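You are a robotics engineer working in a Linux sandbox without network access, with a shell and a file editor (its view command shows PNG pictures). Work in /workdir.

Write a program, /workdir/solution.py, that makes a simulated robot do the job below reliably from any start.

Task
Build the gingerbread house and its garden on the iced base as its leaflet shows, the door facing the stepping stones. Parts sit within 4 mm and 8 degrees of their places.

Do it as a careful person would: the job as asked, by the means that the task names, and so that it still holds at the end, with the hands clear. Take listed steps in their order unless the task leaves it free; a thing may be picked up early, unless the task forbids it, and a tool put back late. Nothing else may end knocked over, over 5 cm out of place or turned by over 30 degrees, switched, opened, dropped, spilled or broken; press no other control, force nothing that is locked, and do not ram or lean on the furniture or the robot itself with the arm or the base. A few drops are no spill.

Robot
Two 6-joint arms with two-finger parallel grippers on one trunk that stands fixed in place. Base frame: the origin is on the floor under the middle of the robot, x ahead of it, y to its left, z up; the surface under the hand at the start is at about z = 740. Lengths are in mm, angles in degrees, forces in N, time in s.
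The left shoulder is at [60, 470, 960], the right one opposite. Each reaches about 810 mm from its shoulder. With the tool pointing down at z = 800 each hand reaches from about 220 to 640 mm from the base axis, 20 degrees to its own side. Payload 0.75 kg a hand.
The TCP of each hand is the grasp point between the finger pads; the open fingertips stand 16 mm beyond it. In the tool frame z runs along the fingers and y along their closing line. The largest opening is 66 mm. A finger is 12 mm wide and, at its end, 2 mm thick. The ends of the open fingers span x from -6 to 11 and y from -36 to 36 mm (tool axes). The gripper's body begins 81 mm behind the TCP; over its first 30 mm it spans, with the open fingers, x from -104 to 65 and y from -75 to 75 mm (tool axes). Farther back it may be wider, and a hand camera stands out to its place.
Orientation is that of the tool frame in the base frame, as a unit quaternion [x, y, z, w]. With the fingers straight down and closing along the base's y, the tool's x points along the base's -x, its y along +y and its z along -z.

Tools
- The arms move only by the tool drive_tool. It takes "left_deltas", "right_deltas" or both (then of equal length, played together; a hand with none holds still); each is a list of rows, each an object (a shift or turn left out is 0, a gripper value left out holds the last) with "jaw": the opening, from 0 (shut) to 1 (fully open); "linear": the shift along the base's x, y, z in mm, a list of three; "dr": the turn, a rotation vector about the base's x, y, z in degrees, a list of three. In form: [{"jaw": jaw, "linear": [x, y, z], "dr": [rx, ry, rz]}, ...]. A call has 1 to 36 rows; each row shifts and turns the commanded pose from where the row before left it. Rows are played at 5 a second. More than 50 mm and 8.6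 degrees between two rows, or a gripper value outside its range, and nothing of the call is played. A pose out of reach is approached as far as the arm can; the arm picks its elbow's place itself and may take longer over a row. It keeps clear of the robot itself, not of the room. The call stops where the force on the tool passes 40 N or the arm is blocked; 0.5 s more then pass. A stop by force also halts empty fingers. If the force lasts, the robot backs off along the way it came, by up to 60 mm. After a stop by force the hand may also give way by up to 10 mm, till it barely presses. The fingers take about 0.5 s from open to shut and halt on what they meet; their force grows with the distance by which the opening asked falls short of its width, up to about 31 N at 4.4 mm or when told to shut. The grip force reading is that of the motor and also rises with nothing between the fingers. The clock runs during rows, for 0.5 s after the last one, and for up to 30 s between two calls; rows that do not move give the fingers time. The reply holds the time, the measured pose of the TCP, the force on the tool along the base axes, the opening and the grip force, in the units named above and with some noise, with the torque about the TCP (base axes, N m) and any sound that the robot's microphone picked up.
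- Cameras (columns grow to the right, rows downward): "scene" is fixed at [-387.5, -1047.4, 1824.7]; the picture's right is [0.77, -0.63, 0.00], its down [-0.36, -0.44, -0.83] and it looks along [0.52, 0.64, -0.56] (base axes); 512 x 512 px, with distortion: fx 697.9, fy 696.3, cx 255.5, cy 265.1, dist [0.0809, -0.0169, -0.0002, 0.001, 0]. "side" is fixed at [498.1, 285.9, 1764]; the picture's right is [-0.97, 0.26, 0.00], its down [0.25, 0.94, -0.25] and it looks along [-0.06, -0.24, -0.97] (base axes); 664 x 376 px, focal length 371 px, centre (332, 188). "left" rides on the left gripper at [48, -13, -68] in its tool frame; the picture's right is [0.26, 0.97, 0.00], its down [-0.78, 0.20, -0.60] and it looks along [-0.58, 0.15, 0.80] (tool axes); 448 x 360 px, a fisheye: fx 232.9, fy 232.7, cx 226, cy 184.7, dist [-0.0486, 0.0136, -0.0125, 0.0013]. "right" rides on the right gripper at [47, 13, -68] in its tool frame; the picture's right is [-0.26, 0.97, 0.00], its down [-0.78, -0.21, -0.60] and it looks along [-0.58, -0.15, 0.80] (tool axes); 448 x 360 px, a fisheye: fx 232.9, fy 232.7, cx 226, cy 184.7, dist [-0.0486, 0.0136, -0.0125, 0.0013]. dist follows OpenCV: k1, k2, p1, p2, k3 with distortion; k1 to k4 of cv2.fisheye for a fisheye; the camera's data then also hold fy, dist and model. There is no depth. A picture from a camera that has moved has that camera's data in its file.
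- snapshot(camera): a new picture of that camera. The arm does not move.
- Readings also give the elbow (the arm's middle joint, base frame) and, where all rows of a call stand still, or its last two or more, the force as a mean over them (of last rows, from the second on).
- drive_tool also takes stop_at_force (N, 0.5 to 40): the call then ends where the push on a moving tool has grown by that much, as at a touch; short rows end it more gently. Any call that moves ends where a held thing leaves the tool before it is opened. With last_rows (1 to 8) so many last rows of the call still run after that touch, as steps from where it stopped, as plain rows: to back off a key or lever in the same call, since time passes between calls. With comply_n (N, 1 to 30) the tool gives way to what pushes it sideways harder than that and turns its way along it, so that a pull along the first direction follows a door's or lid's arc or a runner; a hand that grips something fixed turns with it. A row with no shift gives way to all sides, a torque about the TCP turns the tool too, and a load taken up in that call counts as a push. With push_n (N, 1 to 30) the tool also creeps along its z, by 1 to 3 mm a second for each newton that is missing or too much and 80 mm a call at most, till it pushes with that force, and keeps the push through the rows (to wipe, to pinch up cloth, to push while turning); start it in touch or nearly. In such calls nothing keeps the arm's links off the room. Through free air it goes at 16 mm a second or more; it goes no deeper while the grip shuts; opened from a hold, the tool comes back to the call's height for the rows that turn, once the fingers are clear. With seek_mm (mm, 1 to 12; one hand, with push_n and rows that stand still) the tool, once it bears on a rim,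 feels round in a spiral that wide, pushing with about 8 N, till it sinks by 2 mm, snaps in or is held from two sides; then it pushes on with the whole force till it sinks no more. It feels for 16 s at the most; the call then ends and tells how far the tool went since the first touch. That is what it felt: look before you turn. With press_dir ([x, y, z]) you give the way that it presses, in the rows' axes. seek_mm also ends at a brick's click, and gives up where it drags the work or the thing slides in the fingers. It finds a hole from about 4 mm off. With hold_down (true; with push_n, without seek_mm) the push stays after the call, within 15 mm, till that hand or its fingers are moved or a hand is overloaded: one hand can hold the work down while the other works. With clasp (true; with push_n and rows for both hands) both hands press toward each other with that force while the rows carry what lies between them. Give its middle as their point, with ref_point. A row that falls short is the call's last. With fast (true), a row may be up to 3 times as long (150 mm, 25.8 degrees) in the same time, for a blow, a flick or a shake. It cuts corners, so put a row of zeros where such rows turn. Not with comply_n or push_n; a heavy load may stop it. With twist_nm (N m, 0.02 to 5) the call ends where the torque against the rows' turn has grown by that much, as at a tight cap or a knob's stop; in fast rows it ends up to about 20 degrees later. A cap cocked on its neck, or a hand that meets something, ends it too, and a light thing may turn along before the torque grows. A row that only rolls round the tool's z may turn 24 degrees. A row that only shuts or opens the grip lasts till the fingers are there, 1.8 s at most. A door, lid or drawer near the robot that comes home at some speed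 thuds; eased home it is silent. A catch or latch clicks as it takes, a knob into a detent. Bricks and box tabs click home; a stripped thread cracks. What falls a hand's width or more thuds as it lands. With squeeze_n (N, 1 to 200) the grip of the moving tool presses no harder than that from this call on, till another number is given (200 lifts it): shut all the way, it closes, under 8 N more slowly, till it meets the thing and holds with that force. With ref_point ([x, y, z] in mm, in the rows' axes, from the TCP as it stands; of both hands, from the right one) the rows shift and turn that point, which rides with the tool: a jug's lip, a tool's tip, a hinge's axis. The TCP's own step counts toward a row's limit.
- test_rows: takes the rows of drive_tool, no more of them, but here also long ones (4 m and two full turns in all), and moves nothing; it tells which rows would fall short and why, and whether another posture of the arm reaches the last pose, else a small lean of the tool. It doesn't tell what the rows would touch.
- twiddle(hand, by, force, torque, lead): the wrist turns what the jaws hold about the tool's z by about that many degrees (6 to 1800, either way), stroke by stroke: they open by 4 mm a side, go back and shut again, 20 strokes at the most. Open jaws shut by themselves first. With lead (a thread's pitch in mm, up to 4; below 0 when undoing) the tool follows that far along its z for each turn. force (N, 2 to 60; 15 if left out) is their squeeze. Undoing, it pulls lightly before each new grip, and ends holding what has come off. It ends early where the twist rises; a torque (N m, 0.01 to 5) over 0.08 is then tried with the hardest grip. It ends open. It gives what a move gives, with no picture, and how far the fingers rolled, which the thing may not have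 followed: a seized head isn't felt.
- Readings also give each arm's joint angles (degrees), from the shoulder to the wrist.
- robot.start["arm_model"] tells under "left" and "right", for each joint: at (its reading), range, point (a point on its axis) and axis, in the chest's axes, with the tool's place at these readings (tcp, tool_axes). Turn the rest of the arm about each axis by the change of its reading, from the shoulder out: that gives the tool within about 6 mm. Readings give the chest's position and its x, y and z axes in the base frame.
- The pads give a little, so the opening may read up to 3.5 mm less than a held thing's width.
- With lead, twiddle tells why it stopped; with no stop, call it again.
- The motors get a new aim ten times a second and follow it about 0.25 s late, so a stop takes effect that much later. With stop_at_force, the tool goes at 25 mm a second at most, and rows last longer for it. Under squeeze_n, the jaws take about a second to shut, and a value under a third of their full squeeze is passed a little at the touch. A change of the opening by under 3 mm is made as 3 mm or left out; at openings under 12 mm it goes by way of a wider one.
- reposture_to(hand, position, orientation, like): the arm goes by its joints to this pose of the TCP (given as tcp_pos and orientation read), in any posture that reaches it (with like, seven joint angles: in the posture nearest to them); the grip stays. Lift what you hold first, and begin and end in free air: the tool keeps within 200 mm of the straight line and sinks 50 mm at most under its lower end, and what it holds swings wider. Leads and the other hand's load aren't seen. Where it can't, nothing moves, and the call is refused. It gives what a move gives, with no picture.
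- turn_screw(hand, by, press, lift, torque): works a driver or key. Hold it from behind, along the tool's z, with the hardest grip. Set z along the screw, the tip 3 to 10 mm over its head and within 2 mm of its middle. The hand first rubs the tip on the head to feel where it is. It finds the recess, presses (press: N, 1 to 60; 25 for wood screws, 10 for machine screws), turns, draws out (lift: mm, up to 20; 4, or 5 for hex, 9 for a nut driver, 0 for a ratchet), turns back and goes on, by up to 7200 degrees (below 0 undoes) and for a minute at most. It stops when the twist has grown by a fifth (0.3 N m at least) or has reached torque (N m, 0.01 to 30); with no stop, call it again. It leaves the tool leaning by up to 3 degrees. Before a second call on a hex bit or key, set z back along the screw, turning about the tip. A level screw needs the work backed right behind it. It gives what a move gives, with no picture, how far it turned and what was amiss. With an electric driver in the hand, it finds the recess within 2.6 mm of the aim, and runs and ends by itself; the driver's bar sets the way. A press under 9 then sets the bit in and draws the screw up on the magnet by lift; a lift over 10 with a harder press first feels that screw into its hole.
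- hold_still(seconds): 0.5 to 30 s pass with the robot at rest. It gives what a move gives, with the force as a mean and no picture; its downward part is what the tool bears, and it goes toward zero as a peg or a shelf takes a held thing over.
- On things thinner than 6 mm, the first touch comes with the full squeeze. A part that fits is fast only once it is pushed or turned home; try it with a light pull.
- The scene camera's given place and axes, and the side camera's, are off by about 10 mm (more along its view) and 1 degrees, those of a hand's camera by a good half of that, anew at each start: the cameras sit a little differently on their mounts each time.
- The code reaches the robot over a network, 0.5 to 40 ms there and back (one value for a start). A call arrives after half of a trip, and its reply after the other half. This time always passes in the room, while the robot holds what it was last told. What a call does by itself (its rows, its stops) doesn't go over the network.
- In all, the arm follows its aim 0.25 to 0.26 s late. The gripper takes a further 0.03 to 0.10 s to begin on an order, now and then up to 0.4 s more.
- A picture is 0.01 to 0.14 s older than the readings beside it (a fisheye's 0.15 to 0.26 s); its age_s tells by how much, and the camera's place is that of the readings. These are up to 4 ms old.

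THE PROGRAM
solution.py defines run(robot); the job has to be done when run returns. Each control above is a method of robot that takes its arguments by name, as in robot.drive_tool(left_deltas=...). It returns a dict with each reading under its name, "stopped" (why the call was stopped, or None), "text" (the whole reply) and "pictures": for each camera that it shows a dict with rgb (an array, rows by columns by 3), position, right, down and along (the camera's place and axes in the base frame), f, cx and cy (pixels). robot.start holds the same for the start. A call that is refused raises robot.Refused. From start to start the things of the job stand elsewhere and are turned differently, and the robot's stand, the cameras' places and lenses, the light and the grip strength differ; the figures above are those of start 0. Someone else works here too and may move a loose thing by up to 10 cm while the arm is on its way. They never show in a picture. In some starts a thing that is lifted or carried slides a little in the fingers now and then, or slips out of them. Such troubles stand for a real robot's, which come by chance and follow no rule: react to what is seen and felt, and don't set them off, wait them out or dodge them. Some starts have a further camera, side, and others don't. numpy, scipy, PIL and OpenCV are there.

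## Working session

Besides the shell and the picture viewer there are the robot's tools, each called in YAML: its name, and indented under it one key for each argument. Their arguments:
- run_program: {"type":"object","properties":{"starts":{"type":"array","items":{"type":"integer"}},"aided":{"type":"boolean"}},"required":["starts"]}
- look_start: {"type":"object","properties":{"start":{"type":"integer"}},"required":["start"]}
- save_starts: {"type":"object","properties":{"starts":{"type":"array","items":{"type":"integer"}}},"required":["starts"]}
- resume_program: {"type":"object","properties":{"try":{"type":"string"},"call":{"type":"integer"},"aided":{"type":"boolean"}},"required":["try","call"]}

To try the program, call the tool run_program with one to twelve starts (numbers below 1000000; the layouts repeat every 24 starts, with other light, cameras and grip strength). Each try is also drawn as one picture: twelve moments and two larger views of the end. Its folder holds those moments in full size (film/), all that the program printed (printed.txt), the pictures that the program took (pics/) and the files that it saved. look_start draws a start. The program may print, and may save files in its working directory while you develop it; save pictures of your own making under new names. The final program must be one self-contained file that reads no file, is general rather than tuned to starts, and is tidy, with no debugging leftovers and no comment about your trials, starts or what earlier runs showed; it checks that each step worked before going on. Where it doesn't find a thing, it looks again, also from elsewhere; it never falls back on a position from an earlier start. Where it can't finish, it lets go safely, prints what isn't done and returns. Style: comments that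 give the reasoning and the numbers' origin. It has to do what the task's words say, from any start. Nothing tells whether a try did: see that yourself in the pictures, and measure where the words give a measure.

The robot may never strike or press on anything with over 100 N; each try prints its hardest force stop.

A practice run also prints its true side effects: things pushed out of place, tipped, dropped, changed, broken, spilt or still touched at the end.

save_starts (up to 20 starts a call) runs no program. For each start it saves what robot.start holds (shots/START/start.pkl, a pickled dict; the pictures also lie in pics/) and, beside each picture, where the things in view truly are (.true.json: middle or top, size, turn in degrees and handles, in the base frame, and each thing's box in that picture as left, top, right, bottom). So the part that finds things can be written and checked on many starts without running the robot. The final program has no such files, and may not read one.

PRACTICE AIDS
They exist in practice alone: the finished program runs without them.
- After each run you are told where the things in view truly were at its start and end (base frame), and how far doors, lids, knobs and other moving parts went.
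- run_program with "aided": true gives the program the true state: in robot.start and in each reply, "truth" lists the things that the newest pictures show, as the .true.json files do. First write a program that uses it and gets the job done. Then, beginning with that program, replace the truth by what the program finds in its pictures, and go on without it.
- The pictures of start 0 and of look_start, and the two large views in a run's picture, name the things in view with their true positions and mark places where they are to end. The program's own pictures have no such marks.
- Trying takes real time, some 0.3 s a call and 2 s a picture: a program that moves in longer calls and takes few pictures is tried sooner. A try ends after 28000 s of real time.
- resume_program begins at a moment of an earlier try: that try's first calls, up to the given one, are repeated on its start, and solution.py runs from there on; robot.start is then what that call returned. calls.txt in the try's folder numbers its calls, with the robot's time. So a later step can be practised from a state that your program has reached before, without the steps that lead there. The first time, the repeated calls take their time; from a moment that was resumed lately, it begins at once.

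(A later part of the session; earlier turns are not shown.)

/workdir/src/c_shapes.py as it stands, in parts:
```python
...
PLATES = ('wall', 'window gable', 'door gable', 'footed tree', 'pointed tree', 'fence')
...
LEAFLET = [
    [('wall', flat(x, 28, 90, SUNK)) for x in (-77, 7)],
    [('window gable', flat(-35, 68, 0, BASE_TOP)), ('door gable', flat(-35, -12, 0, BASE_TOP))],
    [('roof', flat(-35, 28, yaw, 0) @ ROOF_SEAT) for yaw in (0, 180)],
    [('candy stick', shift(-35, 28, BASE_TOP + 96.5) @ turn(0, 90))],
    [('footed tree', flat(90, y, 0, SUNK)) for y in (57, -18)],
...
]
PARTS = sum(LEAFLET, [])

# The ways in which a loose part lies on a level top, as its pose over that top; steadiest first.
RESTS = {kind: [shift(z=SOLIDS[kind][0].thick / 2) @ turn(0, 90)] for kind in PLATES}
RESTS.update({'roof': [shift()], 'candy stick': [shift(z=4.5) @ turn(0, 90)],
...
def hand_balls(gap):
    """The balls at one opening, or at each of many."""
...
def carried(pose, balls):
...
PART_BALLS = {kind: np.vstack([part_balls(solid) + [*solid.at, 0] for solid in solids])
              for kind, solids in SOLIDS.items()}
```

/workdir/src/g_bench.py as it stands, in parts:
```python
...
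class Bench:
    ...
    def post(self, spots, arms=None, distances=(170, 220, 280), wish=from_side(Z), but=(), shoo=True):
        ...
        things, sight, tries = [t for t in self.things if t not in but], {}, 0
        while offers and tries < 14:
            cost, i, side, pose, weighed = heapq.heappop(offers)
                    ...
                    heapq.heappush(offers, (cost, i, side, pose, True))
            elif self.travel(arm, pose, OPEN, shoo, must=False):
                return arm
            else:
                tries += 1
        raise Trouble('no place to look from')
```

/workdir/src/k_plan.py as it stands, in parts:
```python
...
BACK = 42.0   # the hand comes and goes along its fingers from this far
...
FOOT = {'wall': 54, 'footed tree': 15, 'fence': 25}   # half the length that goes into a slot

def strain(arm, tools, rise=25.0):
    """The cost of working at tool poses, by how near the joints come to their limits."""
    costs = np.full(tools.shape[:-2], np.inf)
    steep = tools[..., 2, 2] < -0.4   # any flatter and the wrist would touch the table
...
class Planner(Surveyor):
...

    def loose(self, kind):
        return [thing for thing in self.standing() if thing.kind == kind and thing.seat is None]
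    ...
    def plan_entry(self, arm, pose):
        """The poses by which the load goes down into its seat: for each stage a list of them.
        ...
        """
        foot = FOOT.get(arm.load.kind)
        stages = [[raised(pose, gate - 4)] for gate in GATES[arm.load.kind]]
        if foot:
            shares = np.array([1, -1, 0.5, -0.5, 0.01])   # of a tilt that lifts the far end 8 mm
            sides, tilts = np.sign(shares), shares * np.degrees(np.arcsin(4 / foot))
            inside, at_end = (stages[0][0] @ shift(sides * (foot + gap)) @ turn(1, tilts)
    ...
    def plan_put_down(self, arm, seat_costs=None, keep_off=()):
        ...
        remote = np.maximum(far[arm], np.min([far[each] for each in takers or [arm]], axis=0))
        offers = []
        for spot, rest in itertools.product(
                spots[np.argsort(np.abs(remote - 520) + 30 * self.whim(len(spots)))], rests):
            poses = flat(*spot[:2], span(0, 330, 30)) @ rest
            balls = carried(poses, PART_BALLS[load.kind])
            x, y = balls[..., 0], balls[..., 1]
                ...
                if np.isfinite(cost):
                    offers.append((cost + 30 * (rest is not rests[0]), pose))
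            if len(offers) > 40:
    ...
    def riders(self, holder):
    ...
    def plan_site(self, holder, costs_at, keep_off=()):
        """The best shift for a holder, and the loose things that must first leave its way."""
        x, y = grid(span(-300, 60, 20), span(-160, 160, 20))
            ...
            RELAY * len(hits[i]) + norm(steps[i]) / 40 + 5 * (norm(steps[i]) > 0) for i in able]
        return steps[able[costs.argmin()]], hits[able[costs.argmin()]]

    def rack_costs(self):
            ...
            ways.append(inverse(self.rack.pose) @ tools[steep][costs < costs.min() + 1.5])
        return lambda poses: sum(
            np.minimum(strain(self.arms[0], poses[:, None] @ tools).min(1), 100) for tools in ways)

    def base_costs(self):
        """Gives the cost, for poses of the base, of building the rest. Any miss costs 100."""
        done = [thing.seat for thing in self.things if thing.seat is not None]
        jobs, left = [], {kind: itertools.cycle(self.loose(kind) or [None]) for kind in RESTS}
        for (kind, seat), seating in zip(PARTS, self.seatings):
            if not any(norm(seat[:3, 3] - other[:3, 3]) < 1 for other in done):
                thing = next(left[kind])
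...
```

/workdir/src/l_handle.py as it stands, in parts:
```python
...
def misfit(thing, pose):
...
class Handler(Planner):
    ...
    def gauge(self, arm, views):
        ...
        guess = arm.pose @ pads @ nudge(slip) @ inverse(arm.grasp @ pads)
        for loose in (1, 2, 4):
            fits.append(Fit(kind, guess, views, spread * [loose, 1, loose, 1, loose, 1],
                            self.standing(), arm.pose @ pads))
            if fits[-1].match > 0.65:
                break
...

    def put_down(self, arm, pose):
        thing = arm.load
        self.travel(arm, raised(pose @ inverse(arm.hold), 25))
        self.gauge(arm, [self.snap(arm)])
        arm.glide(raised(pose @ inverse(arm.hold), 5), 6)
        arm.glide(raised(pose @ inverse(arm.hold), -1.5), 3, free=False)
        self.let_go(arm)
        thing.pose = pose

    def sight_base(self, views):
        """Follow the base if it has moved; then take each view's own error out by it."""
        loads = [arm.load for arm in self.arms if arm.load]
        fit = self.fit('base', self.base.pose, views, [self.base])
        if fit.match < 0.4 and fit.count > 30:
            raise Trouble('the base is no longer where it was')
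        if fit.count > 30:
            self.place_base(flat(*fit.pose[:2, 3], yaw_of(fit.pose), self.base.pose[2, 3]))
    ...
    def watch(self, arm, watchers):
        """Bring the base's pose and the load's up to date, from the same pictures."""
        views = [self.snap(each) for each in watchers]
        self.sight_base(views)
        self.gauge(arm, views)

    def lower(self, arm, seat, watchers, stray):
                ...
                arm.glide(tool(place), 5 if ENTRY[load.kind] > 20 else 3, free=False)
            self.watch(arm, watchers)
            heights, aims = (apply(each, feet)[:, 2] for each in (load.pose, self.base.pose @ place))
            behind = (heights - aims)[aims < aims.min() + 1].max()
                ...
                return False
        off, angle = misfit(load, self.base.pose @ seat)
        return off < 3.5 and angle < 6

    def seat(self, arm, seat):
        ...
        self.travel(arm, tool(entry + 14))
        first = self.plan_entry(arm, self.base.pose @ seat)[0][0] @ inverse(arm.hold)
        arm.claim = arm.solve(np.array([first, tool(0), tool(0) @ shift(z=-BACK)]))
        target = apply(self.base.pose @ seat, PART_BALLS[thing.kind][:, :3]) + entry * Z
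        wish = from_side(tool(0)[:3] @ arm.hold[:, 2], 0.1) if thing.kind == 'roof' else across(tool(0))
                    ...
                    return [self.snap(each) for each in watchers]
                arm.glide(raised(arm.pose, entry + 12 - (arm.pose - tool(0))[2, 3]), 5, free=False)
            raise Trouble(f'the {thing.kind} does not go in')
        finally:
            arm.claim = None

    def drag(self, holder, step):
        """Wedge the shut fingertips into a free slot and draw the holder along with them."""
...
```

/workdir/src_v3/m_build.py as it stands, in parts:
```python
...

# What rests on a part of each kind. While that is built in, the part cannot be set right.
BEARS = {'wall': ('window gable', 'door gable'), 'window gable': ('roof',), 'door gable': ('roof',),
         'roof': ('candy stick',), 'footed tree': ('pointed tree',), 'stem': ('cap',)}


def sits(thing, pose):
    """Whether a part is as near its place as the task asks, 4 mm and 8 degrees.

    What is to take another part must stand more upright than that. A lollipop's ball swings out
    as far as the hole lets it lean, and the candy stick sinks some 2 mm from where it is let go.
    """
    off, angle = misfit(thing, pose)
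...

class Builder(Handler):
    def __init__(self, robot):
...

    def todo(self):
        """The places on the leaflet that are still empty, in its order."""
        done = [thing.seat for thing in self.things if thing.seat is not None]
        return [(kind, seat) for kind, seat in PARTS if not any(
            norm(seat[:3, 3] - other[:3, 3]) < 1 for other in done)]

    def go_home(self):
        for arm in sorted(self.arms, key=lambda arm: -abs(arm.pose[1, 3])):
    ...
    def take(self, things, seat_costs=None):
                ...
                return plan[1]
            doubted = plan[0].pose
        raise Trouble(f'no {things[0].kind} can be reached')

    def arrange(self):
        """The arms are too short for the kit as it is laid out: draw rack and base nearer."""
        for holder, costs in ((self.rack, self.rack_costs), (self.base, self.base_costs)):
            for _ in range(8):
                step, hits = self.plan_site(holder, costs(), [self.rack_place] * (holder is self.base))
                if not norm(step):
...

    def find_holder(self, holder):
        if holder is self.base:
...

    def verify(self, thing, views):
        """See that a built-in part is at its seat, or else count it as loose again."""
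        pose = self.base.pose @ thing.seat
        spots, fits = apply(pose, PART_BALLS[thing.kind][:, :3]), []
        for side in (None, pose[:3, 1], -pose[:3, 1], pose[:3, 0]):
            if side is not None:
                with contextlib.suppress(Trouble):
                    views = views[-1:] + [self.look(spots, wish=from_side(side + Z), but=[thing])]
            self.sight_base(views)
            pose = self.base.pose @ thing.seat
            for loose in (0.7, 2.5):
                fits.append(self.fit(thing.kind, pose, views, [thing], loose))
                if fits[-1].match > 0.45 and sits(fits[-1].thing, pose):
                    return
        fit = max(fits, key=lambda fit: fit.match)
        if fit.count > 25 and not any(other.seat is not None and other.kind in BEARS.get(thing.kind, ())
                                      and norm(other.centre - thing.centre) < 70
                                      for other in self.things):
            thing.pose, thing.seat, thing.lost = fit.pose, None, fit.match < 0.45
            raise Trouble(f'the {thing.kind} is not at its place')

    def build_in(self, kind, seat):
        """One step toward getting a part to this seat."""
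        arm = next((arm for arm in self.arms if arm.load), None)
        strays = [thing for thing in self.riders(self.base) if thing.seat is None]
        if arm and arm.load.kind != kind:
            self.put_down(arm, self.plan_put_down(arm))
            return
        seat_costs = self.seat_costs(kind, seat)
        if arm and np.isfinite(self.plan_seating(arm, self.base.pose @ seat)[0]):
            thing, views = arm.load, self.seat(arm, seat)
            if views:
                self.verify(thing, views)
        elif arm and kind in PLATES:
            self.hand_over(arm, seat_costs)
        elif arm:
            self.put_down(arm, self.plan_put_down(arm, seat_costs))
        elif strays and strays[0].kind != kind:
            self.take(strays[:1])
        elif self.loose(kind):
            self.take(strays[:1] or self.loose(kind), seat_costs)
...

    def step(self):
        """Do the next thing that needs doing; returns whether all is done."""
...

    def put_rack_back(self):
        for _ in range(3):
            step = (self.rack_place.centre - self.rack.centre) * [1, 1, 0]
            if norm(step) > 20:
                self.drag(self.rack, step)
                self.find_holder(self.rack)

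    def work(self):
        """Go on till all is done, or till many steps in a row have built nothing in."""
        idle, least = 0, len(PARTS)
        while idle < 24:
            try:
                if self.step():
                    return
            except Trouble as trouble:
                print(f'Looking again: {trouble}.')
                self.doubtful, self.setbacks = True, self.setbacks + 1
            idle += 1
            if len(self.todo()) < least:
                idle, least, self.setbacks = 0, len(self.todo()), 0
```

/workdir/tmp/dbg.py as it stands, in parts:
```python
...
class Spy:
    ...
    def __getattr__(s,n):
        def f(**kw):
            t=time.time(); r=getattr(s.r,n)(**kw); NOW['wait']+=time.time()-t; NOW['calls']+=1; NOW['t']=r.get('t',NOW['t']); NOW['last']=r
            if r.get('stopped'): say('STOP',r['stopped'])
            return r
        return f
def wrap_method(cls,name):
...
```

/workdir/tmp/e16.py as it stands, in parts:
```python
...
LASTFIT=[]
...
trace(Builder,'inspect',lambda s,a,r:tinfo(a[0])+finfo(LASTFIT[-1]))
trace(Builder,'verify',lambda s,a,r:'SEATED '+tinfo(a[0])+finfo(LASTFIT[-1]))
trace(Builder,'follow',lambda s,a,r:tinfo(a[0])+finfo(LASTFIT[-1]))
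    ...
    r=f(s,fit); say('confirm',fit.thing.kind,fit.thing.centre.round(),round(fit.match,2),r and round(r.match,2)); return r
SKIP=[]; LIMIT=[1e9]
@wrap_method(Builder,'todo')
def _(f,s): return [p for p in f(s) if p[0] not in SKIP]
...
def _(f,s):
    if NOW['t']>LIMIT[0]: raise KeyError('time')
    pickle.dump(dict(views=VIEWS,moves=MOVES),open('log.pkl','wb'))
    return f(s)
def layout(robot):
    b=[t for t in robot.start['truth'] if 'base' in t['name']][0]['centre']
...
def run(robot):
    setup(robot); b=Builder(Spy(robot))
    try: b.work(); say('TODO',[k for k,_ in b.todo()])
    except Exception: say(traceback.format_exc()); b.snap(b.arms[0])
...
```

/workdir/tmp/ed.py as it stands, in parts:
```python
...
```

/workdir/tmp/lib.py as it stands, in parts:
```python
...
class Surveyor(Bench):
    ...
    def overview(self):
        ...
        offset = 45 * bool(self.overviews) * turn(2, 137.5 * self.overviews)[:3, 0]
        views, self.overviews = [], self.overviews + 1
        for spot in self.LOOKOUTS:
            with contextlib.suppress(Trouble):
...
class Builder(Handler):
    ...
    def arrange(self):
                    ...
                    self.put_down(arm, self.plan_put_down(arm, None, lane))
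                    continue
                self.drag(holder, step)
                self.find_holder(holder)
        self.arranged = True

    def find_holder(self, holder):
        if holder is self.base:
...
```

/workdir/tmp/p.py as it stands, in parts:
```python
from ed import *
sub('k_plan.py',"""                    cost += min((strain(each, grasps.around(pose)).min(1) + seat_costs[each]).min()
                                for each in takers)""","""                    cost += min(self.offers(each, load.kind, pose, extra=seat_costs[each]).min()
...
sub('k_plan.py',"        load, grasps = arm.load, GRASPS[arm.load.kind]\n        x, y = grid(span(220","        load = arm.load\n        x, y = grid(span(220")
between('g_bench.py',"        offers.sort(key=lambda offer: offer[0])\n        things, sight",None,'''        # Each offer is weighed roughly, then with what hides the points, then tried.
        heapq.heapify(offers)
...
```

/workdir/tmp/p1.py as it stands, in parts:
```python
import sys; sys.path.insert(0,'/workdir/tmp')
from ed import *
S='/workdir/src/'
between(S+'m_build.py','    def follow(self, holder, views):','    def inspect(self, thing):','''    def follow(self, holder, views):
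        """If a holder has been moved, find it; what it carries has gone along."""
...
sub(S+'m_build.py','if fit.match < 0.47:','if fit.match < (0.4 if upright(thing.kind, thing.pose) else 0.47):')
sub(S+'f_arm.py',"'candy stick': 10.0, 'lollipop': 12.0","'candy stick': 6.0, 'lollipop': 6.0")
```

```bash
cd /workdir; sed -i "s#^S='/workdir/src/'#S=''#; s#'candy stick': 6.0, 'lollipop': 6.0#'candy stick': 7.0, 'lollipop': 6.0#" tmp/p1.py; python3 tmp/p1.py; cat > tmp/p2.py <<'EOF'
import sys; sys.path.insert(0,'/workdir/tmp')
from ed import *
# the candy stick
sub('c_shapes.py',"BASE_TOP + 96.5) @ turn(0, 90))]","BASE_TOP + 100) @ turn(0, 90))]")
sub('c_shapes.py',"PARTS = sum(LEAFLET, [])\n","""PARTS = sum(LEAFLET, [])
# No finger fits into the groove between the roofs, so the candy stick's seat is where it is let go.
FALL = {'candy stick': 4.8}   # from there to where it comes to rest
""")
sub('k_plan.py',"""        foot = FOOT.get(arm.load.kind)
        stages =""","""        if arm.load.kind in FALL:   # as far down as the fingers stay clear
            poses = shift(z=span(-4, 3, 0.5)) @ pose
            room = gap_to(carried(poses @ inverse(arm.hold), hand_balls(arm.gap)), self.standing())
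            return [[poses[np.argmax(room >= min(1.5, room[-1]))]]]
        foot = FOOT.get(arm.load.kind)
        stages =""")
sub('l_handle.py',"""        self.sight_base(views)
        self.gauge(arm, views)
""","""        self.sight_base(views)
        return self.gauge(arm, views)
""")
sub('l_handle.py','''"""Bring the base's pose and the load's up to date, from the same pictures."""''',
 '''"""Bring the base's pose and the load's up to date; returns whether the load was made out."""''')
sub('l_handle.py',"""            self.watch(arm, watchers)
            heights, aims""","""            if not self.watch(arm, watchers) and load.kind in PLATES:
                return False
            heights, aims""")
sub('l_handle.py',"""        off, angle = misfit(load, self.base.pose @ seat)
        return off < 3.5 and angle < 6
""","""        aside = norm((load.centre - apply(self.base.pose @ seat, load.middle))[:2])
        return aside < 3 and misfit(load, self.base.pose @ seat)[1] < 6
""")
sub('l_handle.py',"for loose in (1, 2, 4):\n","for loose in (1, 2, 4, 8):\n")
sub('l_handle.py',"if fits[-1].match > 0.65:","if fits[-1].match > (0.65 if loose < 4 else 0.4):")
sub('l_handle.py',"""        first = self.plan_entry(arm, self.base.pose @ seat)[0][0] @ inverse(arm.hold)
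        arm.claim = arm.solve(np.array([first, tool(0), tool(0) @ shift(z=-BACK)]))
""","""        tilted = self.base.pose @ seat @ turn(1, entry_tilt(thing.kind) * np.array([-1, 0, 1]))
        arm.claim = arm.solve(np.array([*tilted @ inverse(arm.hold), tool(0) @ shift(z=-BACK)]))
""")
sub('l_handle.py',"""5, free=False)
            raise Trouble(f'the {thing.kind} does not go in')""","""5, free=False)
                arm.anchor()
                self.check_bearers(seat, watchers)
            raise Trouble(f'the {thing.kind} does not go in')""")
sub('l_handle.py',"""    def drag(self, holder, step):""","""    def bearers(self, kind, seat):
        \"\"\"The built-in parts on which a part at this seat rests.\"\"\"
        return [thing for thing in self.things if thing.seat is not None
                and kind in BEARS.get(thing.kind, ()) and norm((thing.seat - seat)[:2, 3]) < 62]

    def check_bearers(self, kind, seat, watchers):
        \"\"\"A catch may have knocked over what the load is to rest on.\"\"\"
        views = [self.snap(each) for each in watchers]
        for thing in self.bearers(kind, seat):
            fit = self.refit(thing.kind, thing.pose, views, [thing], [1])
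            if fit.count > 25 and (fit.match < 0.3 or misfit(thing, fit.pose)[1] > 9):
                raise Trouble(f'the {thing.kind} has been knocked')

    def drag(self, holder, step):""")
sub('l_handle.py',"self.check_bearers(seat, watchers)","self.check_bearers(thing.kind, seat, watchers)")
sub('k_plan.py',"""

def strain(arm""","""# What rests on a part of each kind.
BEARS = {'wall': ('window gable', 'door gable'), 'window gable': ('roof',), 'door gable': ('roof',),
         'roof': ('candy stick',), 'footed tree': ('pointed tree',), 'stem': ('cap',)}


def entry_tilt(kind):
    \"\"\"The tilt that lifts one end of a plate's foot 8 mm over the other; 0 if it has no foot.\"\"\"
    return np.degrees(np.arcsin(4 / FOOT.get(kind, np.inf)))


def strain(arm""")
sub('k_plan.py',"""            shares = np.array([1, -1, 0.5, -0.5, 0.01])   # of a tilt that lifts the far end 8 mm
            sides, tilts = np.sign(shares), shares * np.degrees(np.arcsin(4 / foot))""",
"""            shares = np.array([1, -1, 0.5, -0.5, 0.01])
            sides, tilts = np.sign(shares), shares * entry_tilt(arm.load.kind)""")
between('m_build.py','# What rests on a part','def sits(','')
between('m_build.py','def sits(','class Builder','''def at_rest(kind, seat):
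    return raised(seat, -FALL.get(kind, 0))


def sits(thing, seat):
    """Whether a part is as near its place as the task asks, 4 mm and 8 degrees.

    What is to take another part must stand more upright than that. A lollipop's ball swings out
    as far as the hole lets it lean.
    """
    off, angle = misfit(thing, at_rest(thing.kind, seat))
    return (off < (4.5 if thing.kind == 'lollipop' else 3.5)
            and angle < (4 if thing.kind in ('wall', 'footed tree') else 8))


''')
between('m_build.py','    def verify(self','    def build_in(self','''    def verify(self, thing, views):
        """See that a built-in part is at its seat, or else count it as loose again."""
        pose = self.base.pose @ thing.seat
        spots, fits = apply(pose, PART_BALLS[thing.kind][:, :3]), []
        for side in (None, pose[:3, 1], -pose[:3, 1], pose[:3, 0]):
            if side is not None:
                with contextlib.suppress(Trouble):
                    views = views[-1:] + [self.look(spots, wish=from_side(side + Z), but=[thing])]
                    self.sight_base(views[-1:])
            pose = self.base.pose @ thing.seat
            for loose in (0.7, 2.5):
                fits.append(self.fit(thing.kind, at_rest(thing.kind, pose), views, [thing], loose))
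                if fits[-1].match > 0.45 and sits(fits[-1].thing, pose):
                    return
        fits.append(self.refit(thing.kind, at_rest(thing.kind, pose), views, [thing]))
        fit = max(fits, key=lambda fit: fit.match)
        # What bears another part is held in place by it, and mostly hidden.
        bearing = any(thing in self.bearers(other.kind, other.seat) for other in self.built())
        if fit.count > 25 and not bearing:
            thing.pose, thing.seat, thing.lost = fit.pose, None, fit.match < 0.45
            raise Trouble(f'the {thing.kind} is not at its place')

    def review(self):
        """Verify all that is built, the latest first, in pictures from all round."""
        views, faults = [], []
        for bearing in (45, 135, 225, 315) if self.built() else ():
            with contextlib.suppress(Trouble):
                way = self.base.pose[:3, :3] @ turn(2, bearing)[:3, 0]
                views.append(self.look(self.base.centre + 45 * way + 35 * Z,
                                       distances=(220, 260, 320), wish=from_side(way + Z)))
        self.sight_base(views)
        for thing in self.built()[::-1]:
            try:
                self.verify(thing, views)
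            except Trouble as trouble:
                faults.append(str(trouble))
        if faults:
            raise Trouble(' and '.join(faults))

''')
sub('m_build.py',"""            if views:
                self.verify(thing, views)""","""            if views:
                self.sight_base(views)
                self.verify(thing, views)""")
sub('m_build.py','''    def todo(self):
        """The places on the leaflet that are still empty, in its order."""
        done = [thing.seat for thing in self.things if thing.seat is not None]
        return [(kind, seat) for kind, seat in PARTS if not any(
            norm(seat[:3, 3] - other[:3, 3]) < 1 for other in done)]

''','')
sub('k_plan.py','''    def loose(self, kind):''','''    def built(self):
        """The parts that are built in, in the leaflet's order."""
        return sorted((thing for thing in self.things if thing.seat is not None),
                      key=lambda thing: [kind for kind, _ in PARTS].index(thing.kind))

    def empty(self, seat):
        return all(norm((seat - thing.seat)[:3, 3]) > 1 for thing in self.built())

    def todo(self):
        return [(kind, seat) for kind, seat in PARTS if self.empty(seat)]

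    def loose(self, kind):''')
sub('k_plan.py',"""        done = [thing.seat for thing in self.things if thing.seat is not None]
""","")
sub('k_plan.py',"if not any(norm(seat[:3, 3] - other[:3, 3]) < 1 for other in done):","if self.empty(seat):")
sub('l_handle.py',"""        return [thing for thing in self.things if thing.seat is not None
                and kind in BEARS.get(thing.kind, ()) and norm((thing.seat - seat)[:2, 3]) < 62]""",
"""        return [thing for thing in self.built()
                if kind in BEARS.get(thing.kind, ()) and norm((thing.seat - seat)[:2, 3]) < 62]""")
EOF
python3 tmp/p2.py; sed -n 20,62p src/m_build.py
```

```text
class Builder(Handler):
    def __init__(self, robot):
        super().__init__(robot)
        self.rack_place = None   # where the rack stood at first
        self.arranged = False    # base and rack stand within reach
        self.doubtful = False    # something may have moved unseen

    def go_home(self):
        for arm in sorted(self.arms, key=lambda arm: -abs(arm.pose[1, 3])):
            with contextlib.suppress(Trouble):
                self.send_home(arm)

    def prepare(self):
        self.go_home()
        self.calibrate(4)
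        self.survey()
        self.rack_place, self.doubtful = Thing('rack', self.rack.pose), bool(self.missing)

    def take_stock(self):
        """After a mishap: look the table over, follow the holders, and find what is lost."""
        self.go_home()
        self.missing += [thing.kind for thing in self.things if thing.lost]
        self.things = [thing for thing in self.things if not thing.lost]
        self.floor = TABLE + 125
        try:
            views = self.overview()
            for holder in [thing for thing in self.things if thing.kind in HOLDERS]:
                self.follow(holder, views)
        finally:
            self.floor = TABLE
        self.find_missing(views)
        for kind, seat in self.todo():   # a part may have slipped right into its place
            for thing in self.loose(kind):
                for like in seat @ SYMMETRY[kind]:
                    if sits(thing, self.base.pose @ like):
                        thing.seat = like
        self.doubtful = False

    def follow(self, holder, views):
        """If a holder has been moved, find it; what it carries has gone along."""
        fit, group = self.fit(holder.kind, holder.pose, views, [holder]), [holder, *self.riders(holder)]
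```

```bash
cd /workdir; cat > tmp/p3.py <<'EOF'
import sys; sys.path.insert(0,'/workdir/tmp')
from ed import *
between('m_build.py','    def take_stock(self):','    def follow(self, holder','''    def write_off(self):
        self.missing += [thing.kind for thing in self.things if thing.lost]
        self.things = [thing for thing in self.things if not thing.lost]

    def take_stock(self):
        """After a mishap: look the table over, follow the holders, and find what is lost."""
        self.write_off()
        self.go_home()
        self.floor = TABLE + 125
        try:
            views = self.overview()
            for holder in [thing for thing in self.things if thing.kind in HOLDERS]:
                self.follow(holder, views)
        finally:
            self.floor = TABLE
        self.review()
        self.write_off()
        self.find_missing(views)
        for kind, seat in self.todo():   # a part may have slipped right into its place
            if not any(kind in BEARS.get(other, ()) for other, _ in self.todo()):
                for thing, like in itertools.product(self.loose(kind), seat @ SYMMETRY[kind]):
                    if sits(thing, self.base.pose @ like):
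                        thing.seat = like
        self.doubtful = False

''')
sub('m_build.py','''        # What bears another part is held in place by it, and mostly hidden.
        bearing = any(thing in self.bearers(other.kind, other.seat) for other in self.built())
        if fit.count > 25 and not bearing:
            thing.pose, thing.seat, thing.lost = fit.pose, None, fit.match < 0.45
            raise Trouble(f'the {thing.kind} is not at its place')
''','''        # But for a roof, what bears another part is held in place by it, and mostly hidden.
        borne = [other for other in self.built() if thing in self.bearers(other.kind, other.seat)]
        if fit.count > 25 and (thing.kind == 'roof' or not borne):
            thing.pose, thing.lost = fit.pose, fit.match < 0.45
            for each in [thing, *borne]:
                each.seat = None
            print(f'The {thing.kind} is not at its place.')
            self.doubtful = True
''')
sub('m_build.py','views, faults = [], []\n','views = []\n')
between('m_build.py','''        self.sight_base(views)
        for thing in self.built()[::-1]:''','    def build_in(','''        self.sight_base(views)
        for thing in self.built()[::-1]:
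            if thing.seat is not None:
                self.verify(thing, views)

''')
sub('m_build.py',"""        strays = [thing for thing in self.riders(self.base) if thing.seat is None]
""","""        strays = sorted((thing for thing in self.riders(self.base) if thing.seat is None),
                        key=lambda thing: -thing.centre[2])
""")
sub('m_build.py',"""            doubted = plan[0].pose
        raise""","""            doubted = plan[0].pose
        self.arranged = False
        raise""")
sub('m_build.py','''draw rack and base nearer."""
''','''draw rack and base nearer."""
        self.arranged = self.setbacks > 2   # if this keeps failing, make do as things stand
''')
between('m_build.py','    def step(self):',None,'''    def put_rack_back(self):
        for _ in range(3):
            step = (self.rack_place.centre - self.rack.centre) * [1, 1, 0]
            if norm(step) > 20:
                self.haul(self.rack, step)

    def step(self):
        """Do the next thing that needs doing; returns whether all is done."""
        if not self.rack_place:
            self.prepare()
        elif self.doubtful:
            self.take_stock()
        elif not self.todo():
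            if self.setbacks < 4:
                self.put_rack_back()
            self.review()
            return not self.todo()
        elif not self.arranged and not any(arm.load for arm in self.arms):
            self.arrange()
        else:
            self.build_in(*self.todo()[0])
        return False

    def work(self):
        """Go on till all is done, or till many steps in a row have built nothing in."""
        idle, least = 0, len(PARTS)
        while idle < 30:
            try:
                if self.step():
                    return
            except self.mishaps as trouble:
                print(f'Looking again: {trouble}.')
                self.doubtful, self.setbacks = True, self.setbacks + 1
            idle += 1
            if len(self.todo()) < least:
                idle, least, self.setbacks = 0, len(self.todo()), 0

    def wind_up(self):
        """Lay down what is still held, take the hands away, and say what is not done."""
        for arm, _ in itertools.product(self.arms, range(3)):
            with contextlib.suppress(*self.mishaps):
                if arm.load:
                    self.put_down(arm, self.plan_put_down(arm))
            self.setbacks += 1
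        with contextlib.suppress(*self.mishaps):
            if self.rack_place:
                self.put_rack_back()
        with contextlib.suppress(*self.mishaps):
            self.go_home()
        if self.todo():
            print('Not built in: ' + ', '.join(kind for kind, _ in self.todo()) + '.')
        else:
            print('The house and its garden are built.')
        if self.rack_place and norm(self.rack_place.centre - self.rack.centre) > 50:
            print('The rack is not back at its place.')


def run(robot):
    builder = Builder(robot)
    builder.work()
    builder.wind_up()
''')
sub('m_build.py',"""        self.doubtful = False    # something may have moved unseen
""","""        self.doubtful = False    # something may have moved unseen
        # Odd pictures can also leave a fit or a plan with nothing to work on.
        self.mishaps = (Trouble, robot.Refused, ValueError, LookupError, cv2.error)
""")
between('m_build.py',"""                step, hits = self.plan_site(holder""","    def find_holder(self","""                step = self.plan_site(holder, costs(), [self.rack_place] * (holder is self.base))
                if not norm(step):
                    break
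                self.haul(holder, step)
        self.arranged = True

    def haul(self, holder, step):
        \"\"\"Shift a holder by a step; but if a loose part lies in its way, only move that aside.\"\"\"
        others = [thing for thing in self.standing(*self.riders(holder)) if thing.kind in RESTS]
        hits = self.in_the_way(holder, step, [thing for thing in others if thing.seat is None])
        if hits:
            lane = [Thing(holder.kind, moved(holder.pose, share * step)) for share in (0.5, 1, 1.15)]
            arm = self.take(hits[:1])
            self.put_down(arm, self.plan_put_down(arm, None, lane))
        else:
            self.drag(holder, step)
            self.find_holder(holder)

""")
sub('k_plan.py','''"""The best shift for a holder, and the loose things that must first leave its way."""''','''"""The best shift for a holder. Loose parts in its way count against it."""''')
sub('k_plan.py',"return steps[able[costs.argmin()]], hits[able[costs.argmin()]]","return steps[able[costs.argmin()]]")
sub('k_plan.py',"""        return lambda poses: sum(
            np.minimum(strain(self.arms[0], poses[:, None] @ tools).min(1), 100) for tools in ways)""",
"""        return lambda poses: sum((np.minimum(strain(self.arms[0], poses[:, None] @ tools).min(1), 100)
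                                  for tools in ways), np.zeros(len(poses)))""")
sub('k_plan.py',"""        offers = []
        for spot, rest in itertools.product(
                spots[np.argsort(np.abs(remote - 520) + 30 * self.whim(len(spots)))], rests):
            poses = flat(*spot[:2], span(0, 330, 30)) @ rest
""","""        spots, offers = spots[np.argsort(np.abs(remote - 520) + 30 * self.whim(len(spots)))], []
        # If the load has slid far into the hand, it has to fall the last bit.
        for fall, spot, rest in itertools.product((0, 5, 12, 25), spots[:90], rests):
            poses = flat(*spot[:2], span(0, 330, 30), TABLE + fall) @ rest
""")
sub('k_plan.py',"offers.append((cost + 30 * (rest is not rests[0]), pose))","offers.append((cost + 30 * (rest is not rests[0]) + 2 * fall, pose))")
sub('l_handle.py',"""        self.let_go(arm)
        thing.pose = pose
""","""        self.let_go(arm)
        thing.pose = raised(pose, TABLE - np.min(carried(pose, PART_BALLS[thing.kind]) @ [0, 0, 1, -1]))
""")
s=open('/workdir/tmp/e16.py').read()
s=s.replace("if NOW['t']>LIMIT[0]: raise KeyError('time')","if NOW['t']>LIMIT[0] or s.setbacks>MAXSET[0]: raise TimeoutError('time')")
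s=s.replace("SKIP=[]; LIMIT=[1e9]","SKIP=[]; LIMIT=[1e9]; MAXSET=[99]")
s=s.replace("@wrap_method(Builder,'todo')","@wrap_method(Planner,'todo')")
s=s.replace("try: b.work(); say('TODO'","try: b.work(); b.wind_up(); after(b); say('TODO'")
s=s.replace("trace(Builder,'verify',lambda s,a,r:'SEATED '+tinfo(a[0])+finfo(LASTFIT[-1]))","trace(Builder,'verify',lambda s,a,r:('SEATED ' if a[0].seat is not None else 'UNSEATED ')+tinfo(a[0])+finfo(LASTFIT[-1]))\ntrace(Builder,'review',lambda s,a,r:'done')\ndef after(b): pass")
s=s.replace("    return f(s)\ndef layout","    try: return f(s)\n    except Trouble: raise\n    except Exception: say(traceback.format_exc()); raise\ndef layout")
open('/workdir/tmp/e16.py','w').write(s)
s=open('/workdir/tmp/dbg.py').read()
s=s.replace("t=time.time(); r=getattr(s.r,n)(**kw);","t=time.time()\n            try: r=getattr(s.r,n)(**kw)\n            except s.Refused as e: say('REFUSED',n,str(e)[:110]); raise\n           ")
open('/workdir/tmp/dbg.py','w').write(s)
EOF
python3 tmp/p3.py; python3 build.py; cat tmp/f3.py; cat tmp/all.sh; wc -l tmp/fake2.py
```

```text
from fake2 import *
f=S.Bench.travel
def tr(s,arm,goal,gap=None,shoo=True,must=True):
    try:
        r=f(s,arm,goal,gap,shoo,must)
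        if not r: print("\nno",arm.name,arm.q.round(),arm.pose[:3,3].round(),goal[:3,3].round(),s.room_for(arm,np.array([arm.q,arm.solve(goal)]),66),s.room_for(arm,arm.q))
        return r
    except Trouble:
        o=s.other(arm); e=arm.solve(goal); w=max(arm.gap,gap or 0)
        print('\nFAIL',arm.name,'q',arm.q.round(),'goal',e.round(),arm.pose[:3,3].round(),goal[:3,3].round(),'room',s.room_for(arm,np.array([arm.q,e]),w),s.room_for(arm,np.array([arm.q,e]),w,False),'other',o.pose[:3,3].round(),o.q.round()); raise
S.Bench.travel=tr
for k in map(int,sys.argv[1:]):
    b=world(k,S.Builder); b.rack_place=Thing('rack',b.rack.pose)
    import io,contextlib; out=io.StringIO()
    with contextlib.redirect_stdout(out):
        try:
            for arm in sorted(b.arms,key=lambda a:-abs(a.pose[1,3])): b.travel(arm,arm.home,shoo=False)
            b.arrange()
            for n in range(70):
                if b.step(): break
        except Trouble as e: print(e,[(t.kind,t.centre.round()) for t in b.things if t.kind in('cap','block','base')])
    print(k,'\n'.join(l[-330:] for l in out.getvalue().split('\n')[1:]) or out.getvalue()[-300:])
#!/bin/bash
cd /workdir/tmp; export OMP_NUM_THREADS=1 OPENBLAS_NUM_THREADS=1
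python3 fake2.py 0 1 2 3 4 5 6 7 8 9 10 11 > f1.txt 2>&1 &
python3 fake2.py 12 13 14 15 16 17 18 19 20 21 22 23 > f2.txt 2>&1; wait
41 tmp/fake2.py
```

```bash
cd /workdir; cat > tmp/p4.py <<'EOF'
import sys; sys.path.insert(0,'/workdir/tmp')
from ed import *
between('l_handle.py','    def put_down(self','    def sight_base(','''    def put_down(self, arm, pose):
        """Lay the load on the table, or let it fall the last bit if the fingers get there first."""
        def tool(height):
            tool = pose @ inverse(arm.hold)
            lowest = np.min(carried(tool, hand_balls(arm.gap)) @ [0, 0, 1, -1])
            return raised(tool, height + max(TABLE - lowest, 0))

        thing = arm.load
        self.travel(arm, tool(25))
        self.gauge(arm, [self.snap(arm)])
        arm.glide(tool(5), 6)
        arm.glide(tool(-1.5), 3, free=False)
        self.let_go(arm)
        thing.pose = pose

''')
sub('k_plan.py',"+ 2 * fall, pose))","+ 2 * fall, raised(pose, -fall)))")
EOF
python3 tmp/p4.py; cat > tmp/s1.py <<'EOF'
def setup(robot):
    LIMIT[0]=1500; MAXSET[0]=2
    SKIP[:]=HOUSE+['footed tree','pointed tree','lollipop']
@wrap_method(Handler,'seat')
def _(f,s,arm,seat):
    if arm.load.kind=='cap' and 'shown' not in NOW:
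        NOW['shown']=1; o=s.other(arm)
        try:
            best=None
            x,y,z,be,ti,ro=grid((350,430),(-100,0,100),(900,960),span(15,105,30),(90,110,130),span(0,330,30))
            P=shift(x,y,z)@aim(arm.sign*be,ti,ro); C=P@arm.hold
            sc=np.minimum(arm.slack(P),15)/15-C[:,2,2]*2
            sc[arm.slack(P)<5]=-9
            s.travel(arm,P[sc.argmax()]); say('cap z',arm.load.pose[:3,2])
            s.snap(arm); c=arm.load.pose
            for way in (-c[:3,2],unit(-c[:3,2]+0.7*arm.pose[:3,0]),unit(-c[:3,2]*.15+arm.pose[:3,0]),unit(-c[:3,2]*.15-arm.pose[:3,0])):
                try: v=s.look(arm.load.centre,[o],(125,140,170),from_side(way,0.4),[arm.load],False); say('under',v.index,angle_between(v.eye-arm.load.centre,-c[:3,2]),norm(v.eye-arm.load.centre))
                except Trouble as e: say('nolook',e)
            s.send_home(o)
        except Trouble as e: say('show',e)
    r=f(s,arm,seat)
    if r and arm.load is None:
        t=[t for t in s.things if t.seat is not None and norm((t.seat-seat)[:3,3])<1][0]
        if t.kind in('cap','stem'):
            for way in (-Y,X,-X):
                try: v=s.look(t.centre,None,(130,150,180),from_side(s.base.pose[:3,:3]@way+0.3*Z,0.4),[t]); say('side',t.kind,v.index,angle_between(v.eye-t.centre,Z),norm(v.eye-t.centre))
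                except Trouble as e: say('nolook',e)
    return r
EOF
python3 build.py tmp/dbg.py tmp/e16.py tmp/s1.py; cd tmp; timeout 500 python3 fake2.py 13 3 2>&1 | tail -12 | cut -c1-400
```

```text
13 rack [-120.    0.] loll:R_ base [-180.    0.] wall:L>L3 wall:L>L2 wind:L~>R1 door:L>L2 roof:R>R0 roof:R>R1 cand:R>R1 foot:L>L6 foot:L>L1 poin:L~>R4 poin:L~>R2 stem:R>R2 loll:R>R7 loll:R>R9 TROUBLE no place to look from [('step', 2496), ('build_in', 2472), ('take', 2371), ('inspect', 2358), ('look', 1194), ('post', 1234)] | 808 s sim, 43 cpu
3 base [-100.  -60.] wall:L>L2 wall:L>L1 wind:L>L2 door:L>L1 roof:R>R1 roof:R>R1 cand:R>R2 foot:L>L1 foot:L>L0 poin:L~>R4 poin:L~>R2 stem:R>R5 loll:R_ loll:L>L2 loll:R_ loll:L>L1 cap:R>R2 fenc:L>L3 fenc:L>L2 fenc:L>L0 | 986 s sim, 60 cpu
```

```bash
cd /workdir/tmp; cat fake2.py | head -42; timeout 500 python3 f3.py 13 2>&1 | tail -12 | cut -c1-400
```

```text
# kinematic stand-in with perfect perception: checks that planning and paths work
import pickle,sys,numpy as np,os,time,traceback
from world import *
import lib as S
class R:
    class Refused(Exception): pass
    def __init__(s,k):
        s.start=pickle.load(open(f'/workdir/shots/{k}/start.pkl','rb')); s.r=dict(s.start); s.T={n:S.Arm(s,n).pose for n in('left','right')}; s.rows=0
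    def out(s,n):
        T=s.T[n]; s.r.update({n+'_tcp_pos':T[:3,3],n+'_orientation':S.Rotation.from_matrix(T[:3,:3]).as_quat(),n+'_joint angles':np.insert(S.Chain(n).solve(T),2,0),'stopped':None}); return dict(s.r)
    def reposture_to(s,hand,**k): return s.out(hand)
    def drive_tool(s,**k):
        for n in s.T:
            if n+'_deltas' in k:
                for row in k[n+'_deltas']:
                    s.T[n]=S.moved(s.T[n],np.r_[row['linear'],row['dr']]); s.rows+=1
                    if 'jaw' in row: s.r[n+'_finger_gap']=row['jaw']*66 or s.width
                s.rows+=2.5
                return s.out(n)
    def snapshot(s,camera): return {'pictures':s.start['pictures']}
class F:
    def __init__(s,kind,guess,views,*a,**k): s.pose=guess; s.match=1; s.count=100; s.thing=Thing(kind,guess); s.views=views; s.step=np.zeros(6)
S.Fit=F; S.Arm.order_for=lambda s,q,lead=0: s.forward(q); S.Builder.calibrate=lambda s,n:None; S.Builder.lower=lambda s,arm,seat,*a:(arm.glide(s.base.pose@seat@inverse(arm.hold)),True)[1]
import world as W; W.R0=R
def wrapm(name,g):
    f=getattr(S.Builder,name); setattr(S.Builder,name,lambda s,*a,**k:(g(s,*a),f(s,*a,**k))[1])
wrapm('close_on',lambda s,arm,t,g,w:setattr(s.robot,'width',w-1))
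wrapm('pick',lambda s,t,arm,*a:print(t.kind[:4]+':'+arm.name[0].upper(),end='',flush=True))
wrapm('hand_over',lambda s,*a:print('~',end='')); wrapm('put_down',lambda s,*a:print('_',end=' ')); wrapm('drag',lambda s,h,st:(setattr(s.robot,'width',0),print(h.kind,st[:2],end=' ')))
wrapm('seat',lambda s,arm,seat:print('>%s%.0f'%(arm.name[0].upper(),s.plan_seating(arm,s.base.pose@seat)[0]),end=' '))
if __name__=='__main__':
  for k in map(int,sys.argv[1:]):
    t0=time.time(); b=world(k,S.Builder); b.rack_place=Thing('rack',b.rack.pose); print(k,end=' ')
    try:
        for arm in sorted(b.arms,key=lambda a:-abs(a.pose[1,3])): b.travel(arm,arm.home,shoo=False)
        b.arrange()
        for n in range(70):
            if b.step(): break
        else: print('ENDLESS',b.todo()[0][0])
    except Trouble as e: print('TROUBLE',e,[(f.name,f.lineno) for f in traceback.extract_tb(e.__traceback__)][1:],end=' ')
    print('| %.0f s sim, %.0f cpu'%(b.robot.rows*.2,time.time()-t0))

no right [ 81.  69.  37. -55.  99.  84.] [300.  30. 829.] [ 396. -359.  854.] [12.62 30.  ] 12.619286201601568

no right [ 81.  69.  37. -55.  99.  84.] [300.  30. 829.] [ 389. -355.  855.] [12.62 30.  ] 12.619286201601568

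no right [ 81.  69.  37. -55.  99.  84.] [300.  30. 829.] [ 388. -351.  856.] [12.62 30.  ] 12.619286201601568

no right [ 81.  69.  37. -55.  99.  84.] [300.  30. 829.] [ 392. -352.  855.] [12.62 30.  ] 12.619286201601568

no right [ 81.  69.  37. -55.  99.  84.] [300.  30. 829.] [ 395. -355.  854.] [12.62 30.  ] 12.619286201601568
no place to look from [('base', array([347., -49., 749.])), ('block', array([ 399., -274.,  750.])), ('cap', array([ 376., -341.,  766.]))]
```

```bash
cd /workdir; python3 - <<'EOF'
import sys; sys.path.insert(0,'/workdir/tmp')
from ed import *
sub('g_bench.py',"""            elif self.travel(arm, pose, OPEN, shoo, must=False):
                return arm
            else:
                tries += 1
""","""                continue
            with contextlib.suppress(Trouble):
                if self.travel(arm, pose, OPEN, shoo, must=tries > 3):
                    return arm
            tries += 1
""")
sub('g_bench.py',"tries < 14","tries < 10")
EOF
python3 build.py tmp/dbg.py tmp/e16.py tmp/s1.py; cd tmp; timeout 500 python3 fake2.py 13 2>&1 | tail -12 | cut -c1-400
```

```text
13 rack [-120.    0.] loll:R_ base [-180.    0.] wall:L>L3 wall:L>L2 wind:L~>R1 door:L>L2 roof:R>R0 roof:R>R1 cand:R>R1 foot:L>L6 foot:L>L1 poin:L~>R4 poin:L~>R2 stem:R>R2 loll:R>R7 loll:R>R9 cap:R>R1 fenc:L>L6 fenc:L>L2 fenc:L>L1 rack [120.   0.] | 1020 s sim, 51 cpu
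```

run_program:
  starts: [7,0,3,10]
  aided: true

```text
start 7: the program ran to its end; ended at 793 s after 567 calls; force stops 0; side effects: none; picture: runs/027_start7/film.png
truly, at the start (base frame, mm): iced base middle [552.0, -20.0, 749.0], turned 22.0 degrees; side wall middle [570.0, 287.0, 775.0], turned -81.0 degrees; footed tree half middle [482.0, 319.0, 779.0], turned -81.0 degrees; pointed tree half middle [496.0, 230.0, 782.0], turned -81.0 degrees; side wall middle [610.0, 294.0, 775.0], turned -81.0 degrees; footed tree half middle [536.0, 237.0, 779.0], turned -81.0 degrees; pointed tree half middle [522.0, 326.0, 782.0], turned -81.0 degrees; door gable middle [691.0, 306.0, 791.0], turned -81.0 degrees; window gable middle [651.0, 300.0, 791.0], turned -81.0 degrees; chocolate fence middle [438.0, 334.0, 764.0], turned -81.0 degrees; chocolate fence middle [448.0, 269.0, 764.0], turned -81.0 degrees; chocolate fence middle [458.0, 204.0, 764.0], turned -81.0 degrees; lollipop middle [590.0, -344.0, 747.0], turned 9.0 degrees; roof panel middle [615.0, -239.0, 755.0], turned 0.0 degrees; lollipop middle [322.0, -270.0, 747.0], turned 114.0 degrees; roof panel middle [708.0, -266.0, 755.0], turned -1.0 degrees
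truly, at the end (base frame, mm): iced base middle [383.0, -11.0, 749.0], turned 32.0 degrees; side wall middle [471.0, 285.0, 775.0], turned -82.0 degrees; footed tree half middle [378.0, 318.0, 779.0], turned -82.0 degrees; pointed tree half middle [390.0, 229.0, 782.0], turned -82.0 degrees; side wall middle [511.0, 291.0, 775.0], turned -82.0 degrees; footed tree half middle [431.0, 234.0, 779.0], turned -82.0 degrees; pointed tree half middle [418.0, 323.0, 782.0], turned -82.0 degrees; door gable middle [593.0, 302.0, 791.0], turned -82.0 degrees; window gable middle [544.0, 295.0, 790.0], turned -82.0 degrees; chocolate fence middle [340.0, 334.0, 764.0], turned -82.0 degrees; chocolate fence middle [348.0, 269.0, 764.0], turned -82.0 degrees; chocolate fence middle [357.0, 203.0, 764.0], turned -82.0 degrees; lollipop middle [590.0, -344.0, 747.0], turned 9.0 degrees; roof panel middle [615.0, -239.0, 755.0], turned 0.0 degrees; lollipop middle [322.0, -270.0, 747.0], turned 114.0 degrees; roof panel middle [708.0, -266.0, 755.0], turned -1.0 degrees
Looking again: the right arm did not get there: stopped in row 8 (right hand): the held thing left the tool; the commanded pose is now the measured one.
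Looking again: the right arm did not get there: stopped in row 6 (right hand): the held thing left the tool; the commanded pose is now the measured one.
Looking again: the right hand has lost its load.

start 0: the program ran to its end; ended at 888 s after 623 calls; force stops 0; side effects: none; picture: runs/027_start0/film.png
truly, at the start (base frame, mm): iced base middle [505.0, 56.0, 749.0], turned 179.0 degrees; side wall middle [463.0, 319.0, 775.0], turned -86.0 degrees; footed tree half middle [378.0, 357.0, 779.0], turned -86.0 degrees; pointed tree half middle [385.0, 268.0, 782.0], turned -86.0 degrees; side wall middle [504.0, 322.0, 775.0], turned -86.0 degrees; footed tree half middle [426.0, 271.0, 779.0], turned -86.0 degrees; pointed tree half middle [419.0, 361.0, 782.0], turned -86.0 degrees; door gable middle [586.0, 329.0, 791.0], turned -86.0 degrees; window gable middle [545.0, 325.0, 791.0], turned -86.0 degrees; chocolate fence middle [336.0, 375.0, 764.0], turned -86.0 degrees; chocolate fence middle [341.0, 309.0, 764.0], turned -86.0 degrees; chocolate fence middle [346.0, 244.0, 764.0], turned -86.0 degrees; lollipop middle [394.0, -201.0, 776.0], turned -178.0 degrees; roof panel middle [557.0, -132.0, 755.0], turned -6.0 degrees; lollipop middle [552.0, -277.0, 747.0], turned 61.0 degrees; roof panel middle [700.0, -283.0, 755.0], turned -146.0 degrees
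truly, at the end (base frame, mm): iced base middle [364.0, 50.0, 749.0], turned -177.0 degrees; side wall middle [464.0, 319.0, 775.0], turned -85.0 degrees; footed tree half middle [378.0, 357.0, 779.0], turned -85.0 degrees; pointed tree half middle [385.0, 268.0, 782.0], turned -85.0 degrees; side wall middle [504.0, 322.0, 775.0], turned -85.0 degrees; footed tree half middle [426.0, 271.0, 779.0], turned -85.0 degrees; pointed tree half middle [419.0, 361.0, 782.0], turned -85.0 degrees; door gable middle [586.0, 329.0, 791.0], turned -85.0 degrees; window gable middle [545.0, 325.0, 791.0], turned -85.0 degrees; chocolate fence middle [269.0, 126.0, 768.0], turned -177.0 degrees; chocolate fence middle [455.0, 135.0, 768.0], turned 3.0 degrees; chocolate fence middle [331.0, 129.0, 768.0], turned 3.0 degrees; lollipop middle [394.0, -201.0, 776.0], turned -178.0 degrees; roof panel middle [557.0, -132.0, 755.0], turned -6.0 degrees; lollipop middle [552.0, -277.0, 747.0], turned 61.0 degrees; roof panel middle [700.0, -283.0, 755.0], turned -146.0 degrees
The house and its garden are built.

start 3: the program ran to its end; ended at 724 s after 523 calls; force stops 0; side effects: none; picture: runs/027_start3/film.png
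truly, at the start (base frame, mm): iced base middle [449.0, 77.0, 749.0], turned 180.0 degrees; side wall middle [467.0, 318.0, 775.0], turned -89.0 degrees; footed tree half middle [384.0, 361.0, 779.0], turned -89.0 degrees; pointed tree half middle [386.0, 271.0, 782.0], turned -89.0 degrees; side wall middle [508.0, 319.0, 775.0], turned -89.0 degrees; footed tree half middle [427.0, 272.0, 779.0], turned -89.0 degrees; pointed tree half middle [425.0, 362.0, 782.0], turned -89.0 degrees; door gable middle [590.0, 321.0, 791.0], turned -89.0 degrees; window gable middle [549.0, 320.0, 791.0], turned -89.0 degrees; chocolate fence middle [342.0, 381.0, 764.0], turned -89.0 degrees; chocolate fence middle [344.0, 315.0, 764.0], turned -89.0 degrees; chocolate fence middle [345.0, 249.0, 764.0], turned -89.0 degrees; lollipop middle [361.0, -136.0, 747.0], turned 164.0 degrees; roof panel middle [554.0, -166.0, 755.0], turned 14.0 degrees; lollipop middle [281.0, -287.0, 747.0], turned 37.0 degrees; roof panel middle [731.0, -183.0, 755.0], turned -8.0 degrees
truly, at the end (base frame, mm): iced base middle [348.0, 56.0, 749.0], turned -178.0 degrees; side wall middle [467.0, 318.0, 775.0], turned -89.0 degrees; footed tree half middle [384.0, 361.0, 779.0], turned -89.0 degrees; pointed tree half middle [386.0, 271.0, 782.0], turned -89.0 degrees; side wall middle [508.0, 319.0, 775.0], turned -89.0 degrees; footed tree half middle [427.0, 272.0, 779.0], turned -89.0 degrees; pointed tree half middle [425.0, 362.0, 782.0], turned -89.0 degrees; door gable middle [590.0, 321.0, 791.0], turned -89.0 degrees; window gable middle [549.0, 320.0, 791.0], turned -89.0 degrees; chocolate fence middle [254.0, 134.0, 768.0], turned -178.0 degrees; chocolate fence middle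 [441.0, 140.0, 768.0], turned -178.0 degrees; chocolate fence middle [316.0, 136.0, 768.0], turned 2.0 degrees; lollipop middle [361.0, -136.0, 747.0], turned 164.0 degrees; roof panel middle [554.0, -166.0, 755.0], turned 14.0 degrees; lollipop middle [281.0, -287.0, 747.0], turned 37.0 degrees; roof panel middle [731.0, -183.0, 755.0], turned -8.0 degrees
The house and its garden are built.

start 10: the program ran to its end; ended at 1212 s after 876 calls; force stops 0; side effects: none; picture: runs/027_start10/film.png
truly, at the start (base frame, mm): iced base middle [509.0, -70.0, 749.0], turned -90.0 degrees; side wall middle [487.0, 214.0, 775.0], turned -95.0 degrees; footed tree half middle [409.0, 265.0, 779.0], turned -95.0 degrees; pointed tree half middle [402.0, 176.0, 782.0], turned -95.0 degrees; side wall middle [528.0, 210.0, 775.0], turned -95.0 degrees; footed tree half middle [443.0, 172.0, 779.0], turned -95.0 degrees; pointed tree half middle [450.0, 262.0, 782.0], turned -95.0 degrees; door gable middle [610.0, 204.0, 791.0], turned -95.0 degrees; window gable middle [569.0, 207.0, 791.0], turned -95.0 degrees; chocolate fence middle [370.0, 290.0, 764.0], turned -95.0 degrees; chocolate fence middle [365.0, 224.0, 764.0], turned -95.0 degrees; chocolate fence middle [360.0, 158.0, 764.0], turned -95.0 degrees; lollipop middle [277.0, 54.0, 747.0], turned 119.0 degrees; roof panel middle [552.0, -299.0, 755.0], turned 4.0 degrees; lollipop middle [642.0, -230.0, 747.0], turned 161.0 degrees; roof panel middle [758.0, -384.0, 755.0], turned -39.0 degrees
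truly, at the end (base frame, mm): iced base middle [327.0, -30.0, 749.0], turned -95.0 degrees; side wall middle [487.0, 214.0, 775.0], turned -95.0 degrees; footed tree half middle [409.0, 265.0, 779.0], turned -95.0 degrees; pointed tree half middle [402.0, 176.0, 782.0], turned -95.0 degrees; side wall middle [528.0, 210.0, 775.0], turned -95.0 degrees; footed tree half middle [443.0, 172.0, 779.0], turned -95.0 degrees; pointed tree half middle [450.0, 262.0, 782.0], turned -95.0 degrees; door gable middle [610.0, 204.0, 791.0], turned -95.0 degrees; window gable middle [569.0, 207.0, 791.0], turned -95.0 degrees; chocolate fence middle [238.0, -114.0, 768.0], turned -95.0 degrees; chocolate fence middle [255.0, 72.0, 768.0], turned -95.0 degrees; chocolate fence middle [244.0, -52.0, 768.0], turned 85.0 degrees; lollipop middle [281.0, 161.0, 747.0], turned 122.0 degrees; roof panel middle [552.0, -299.0, 755.0], turned 4.0 degrees; lollipop middle [642.0, -230.0, 747.0], turned 161.0 degrees; roof panel middle [758.0, -384.0, 755.0], turned -39.0 degrees
Looking again: no stem can be found.
The house and its garden are built.
```

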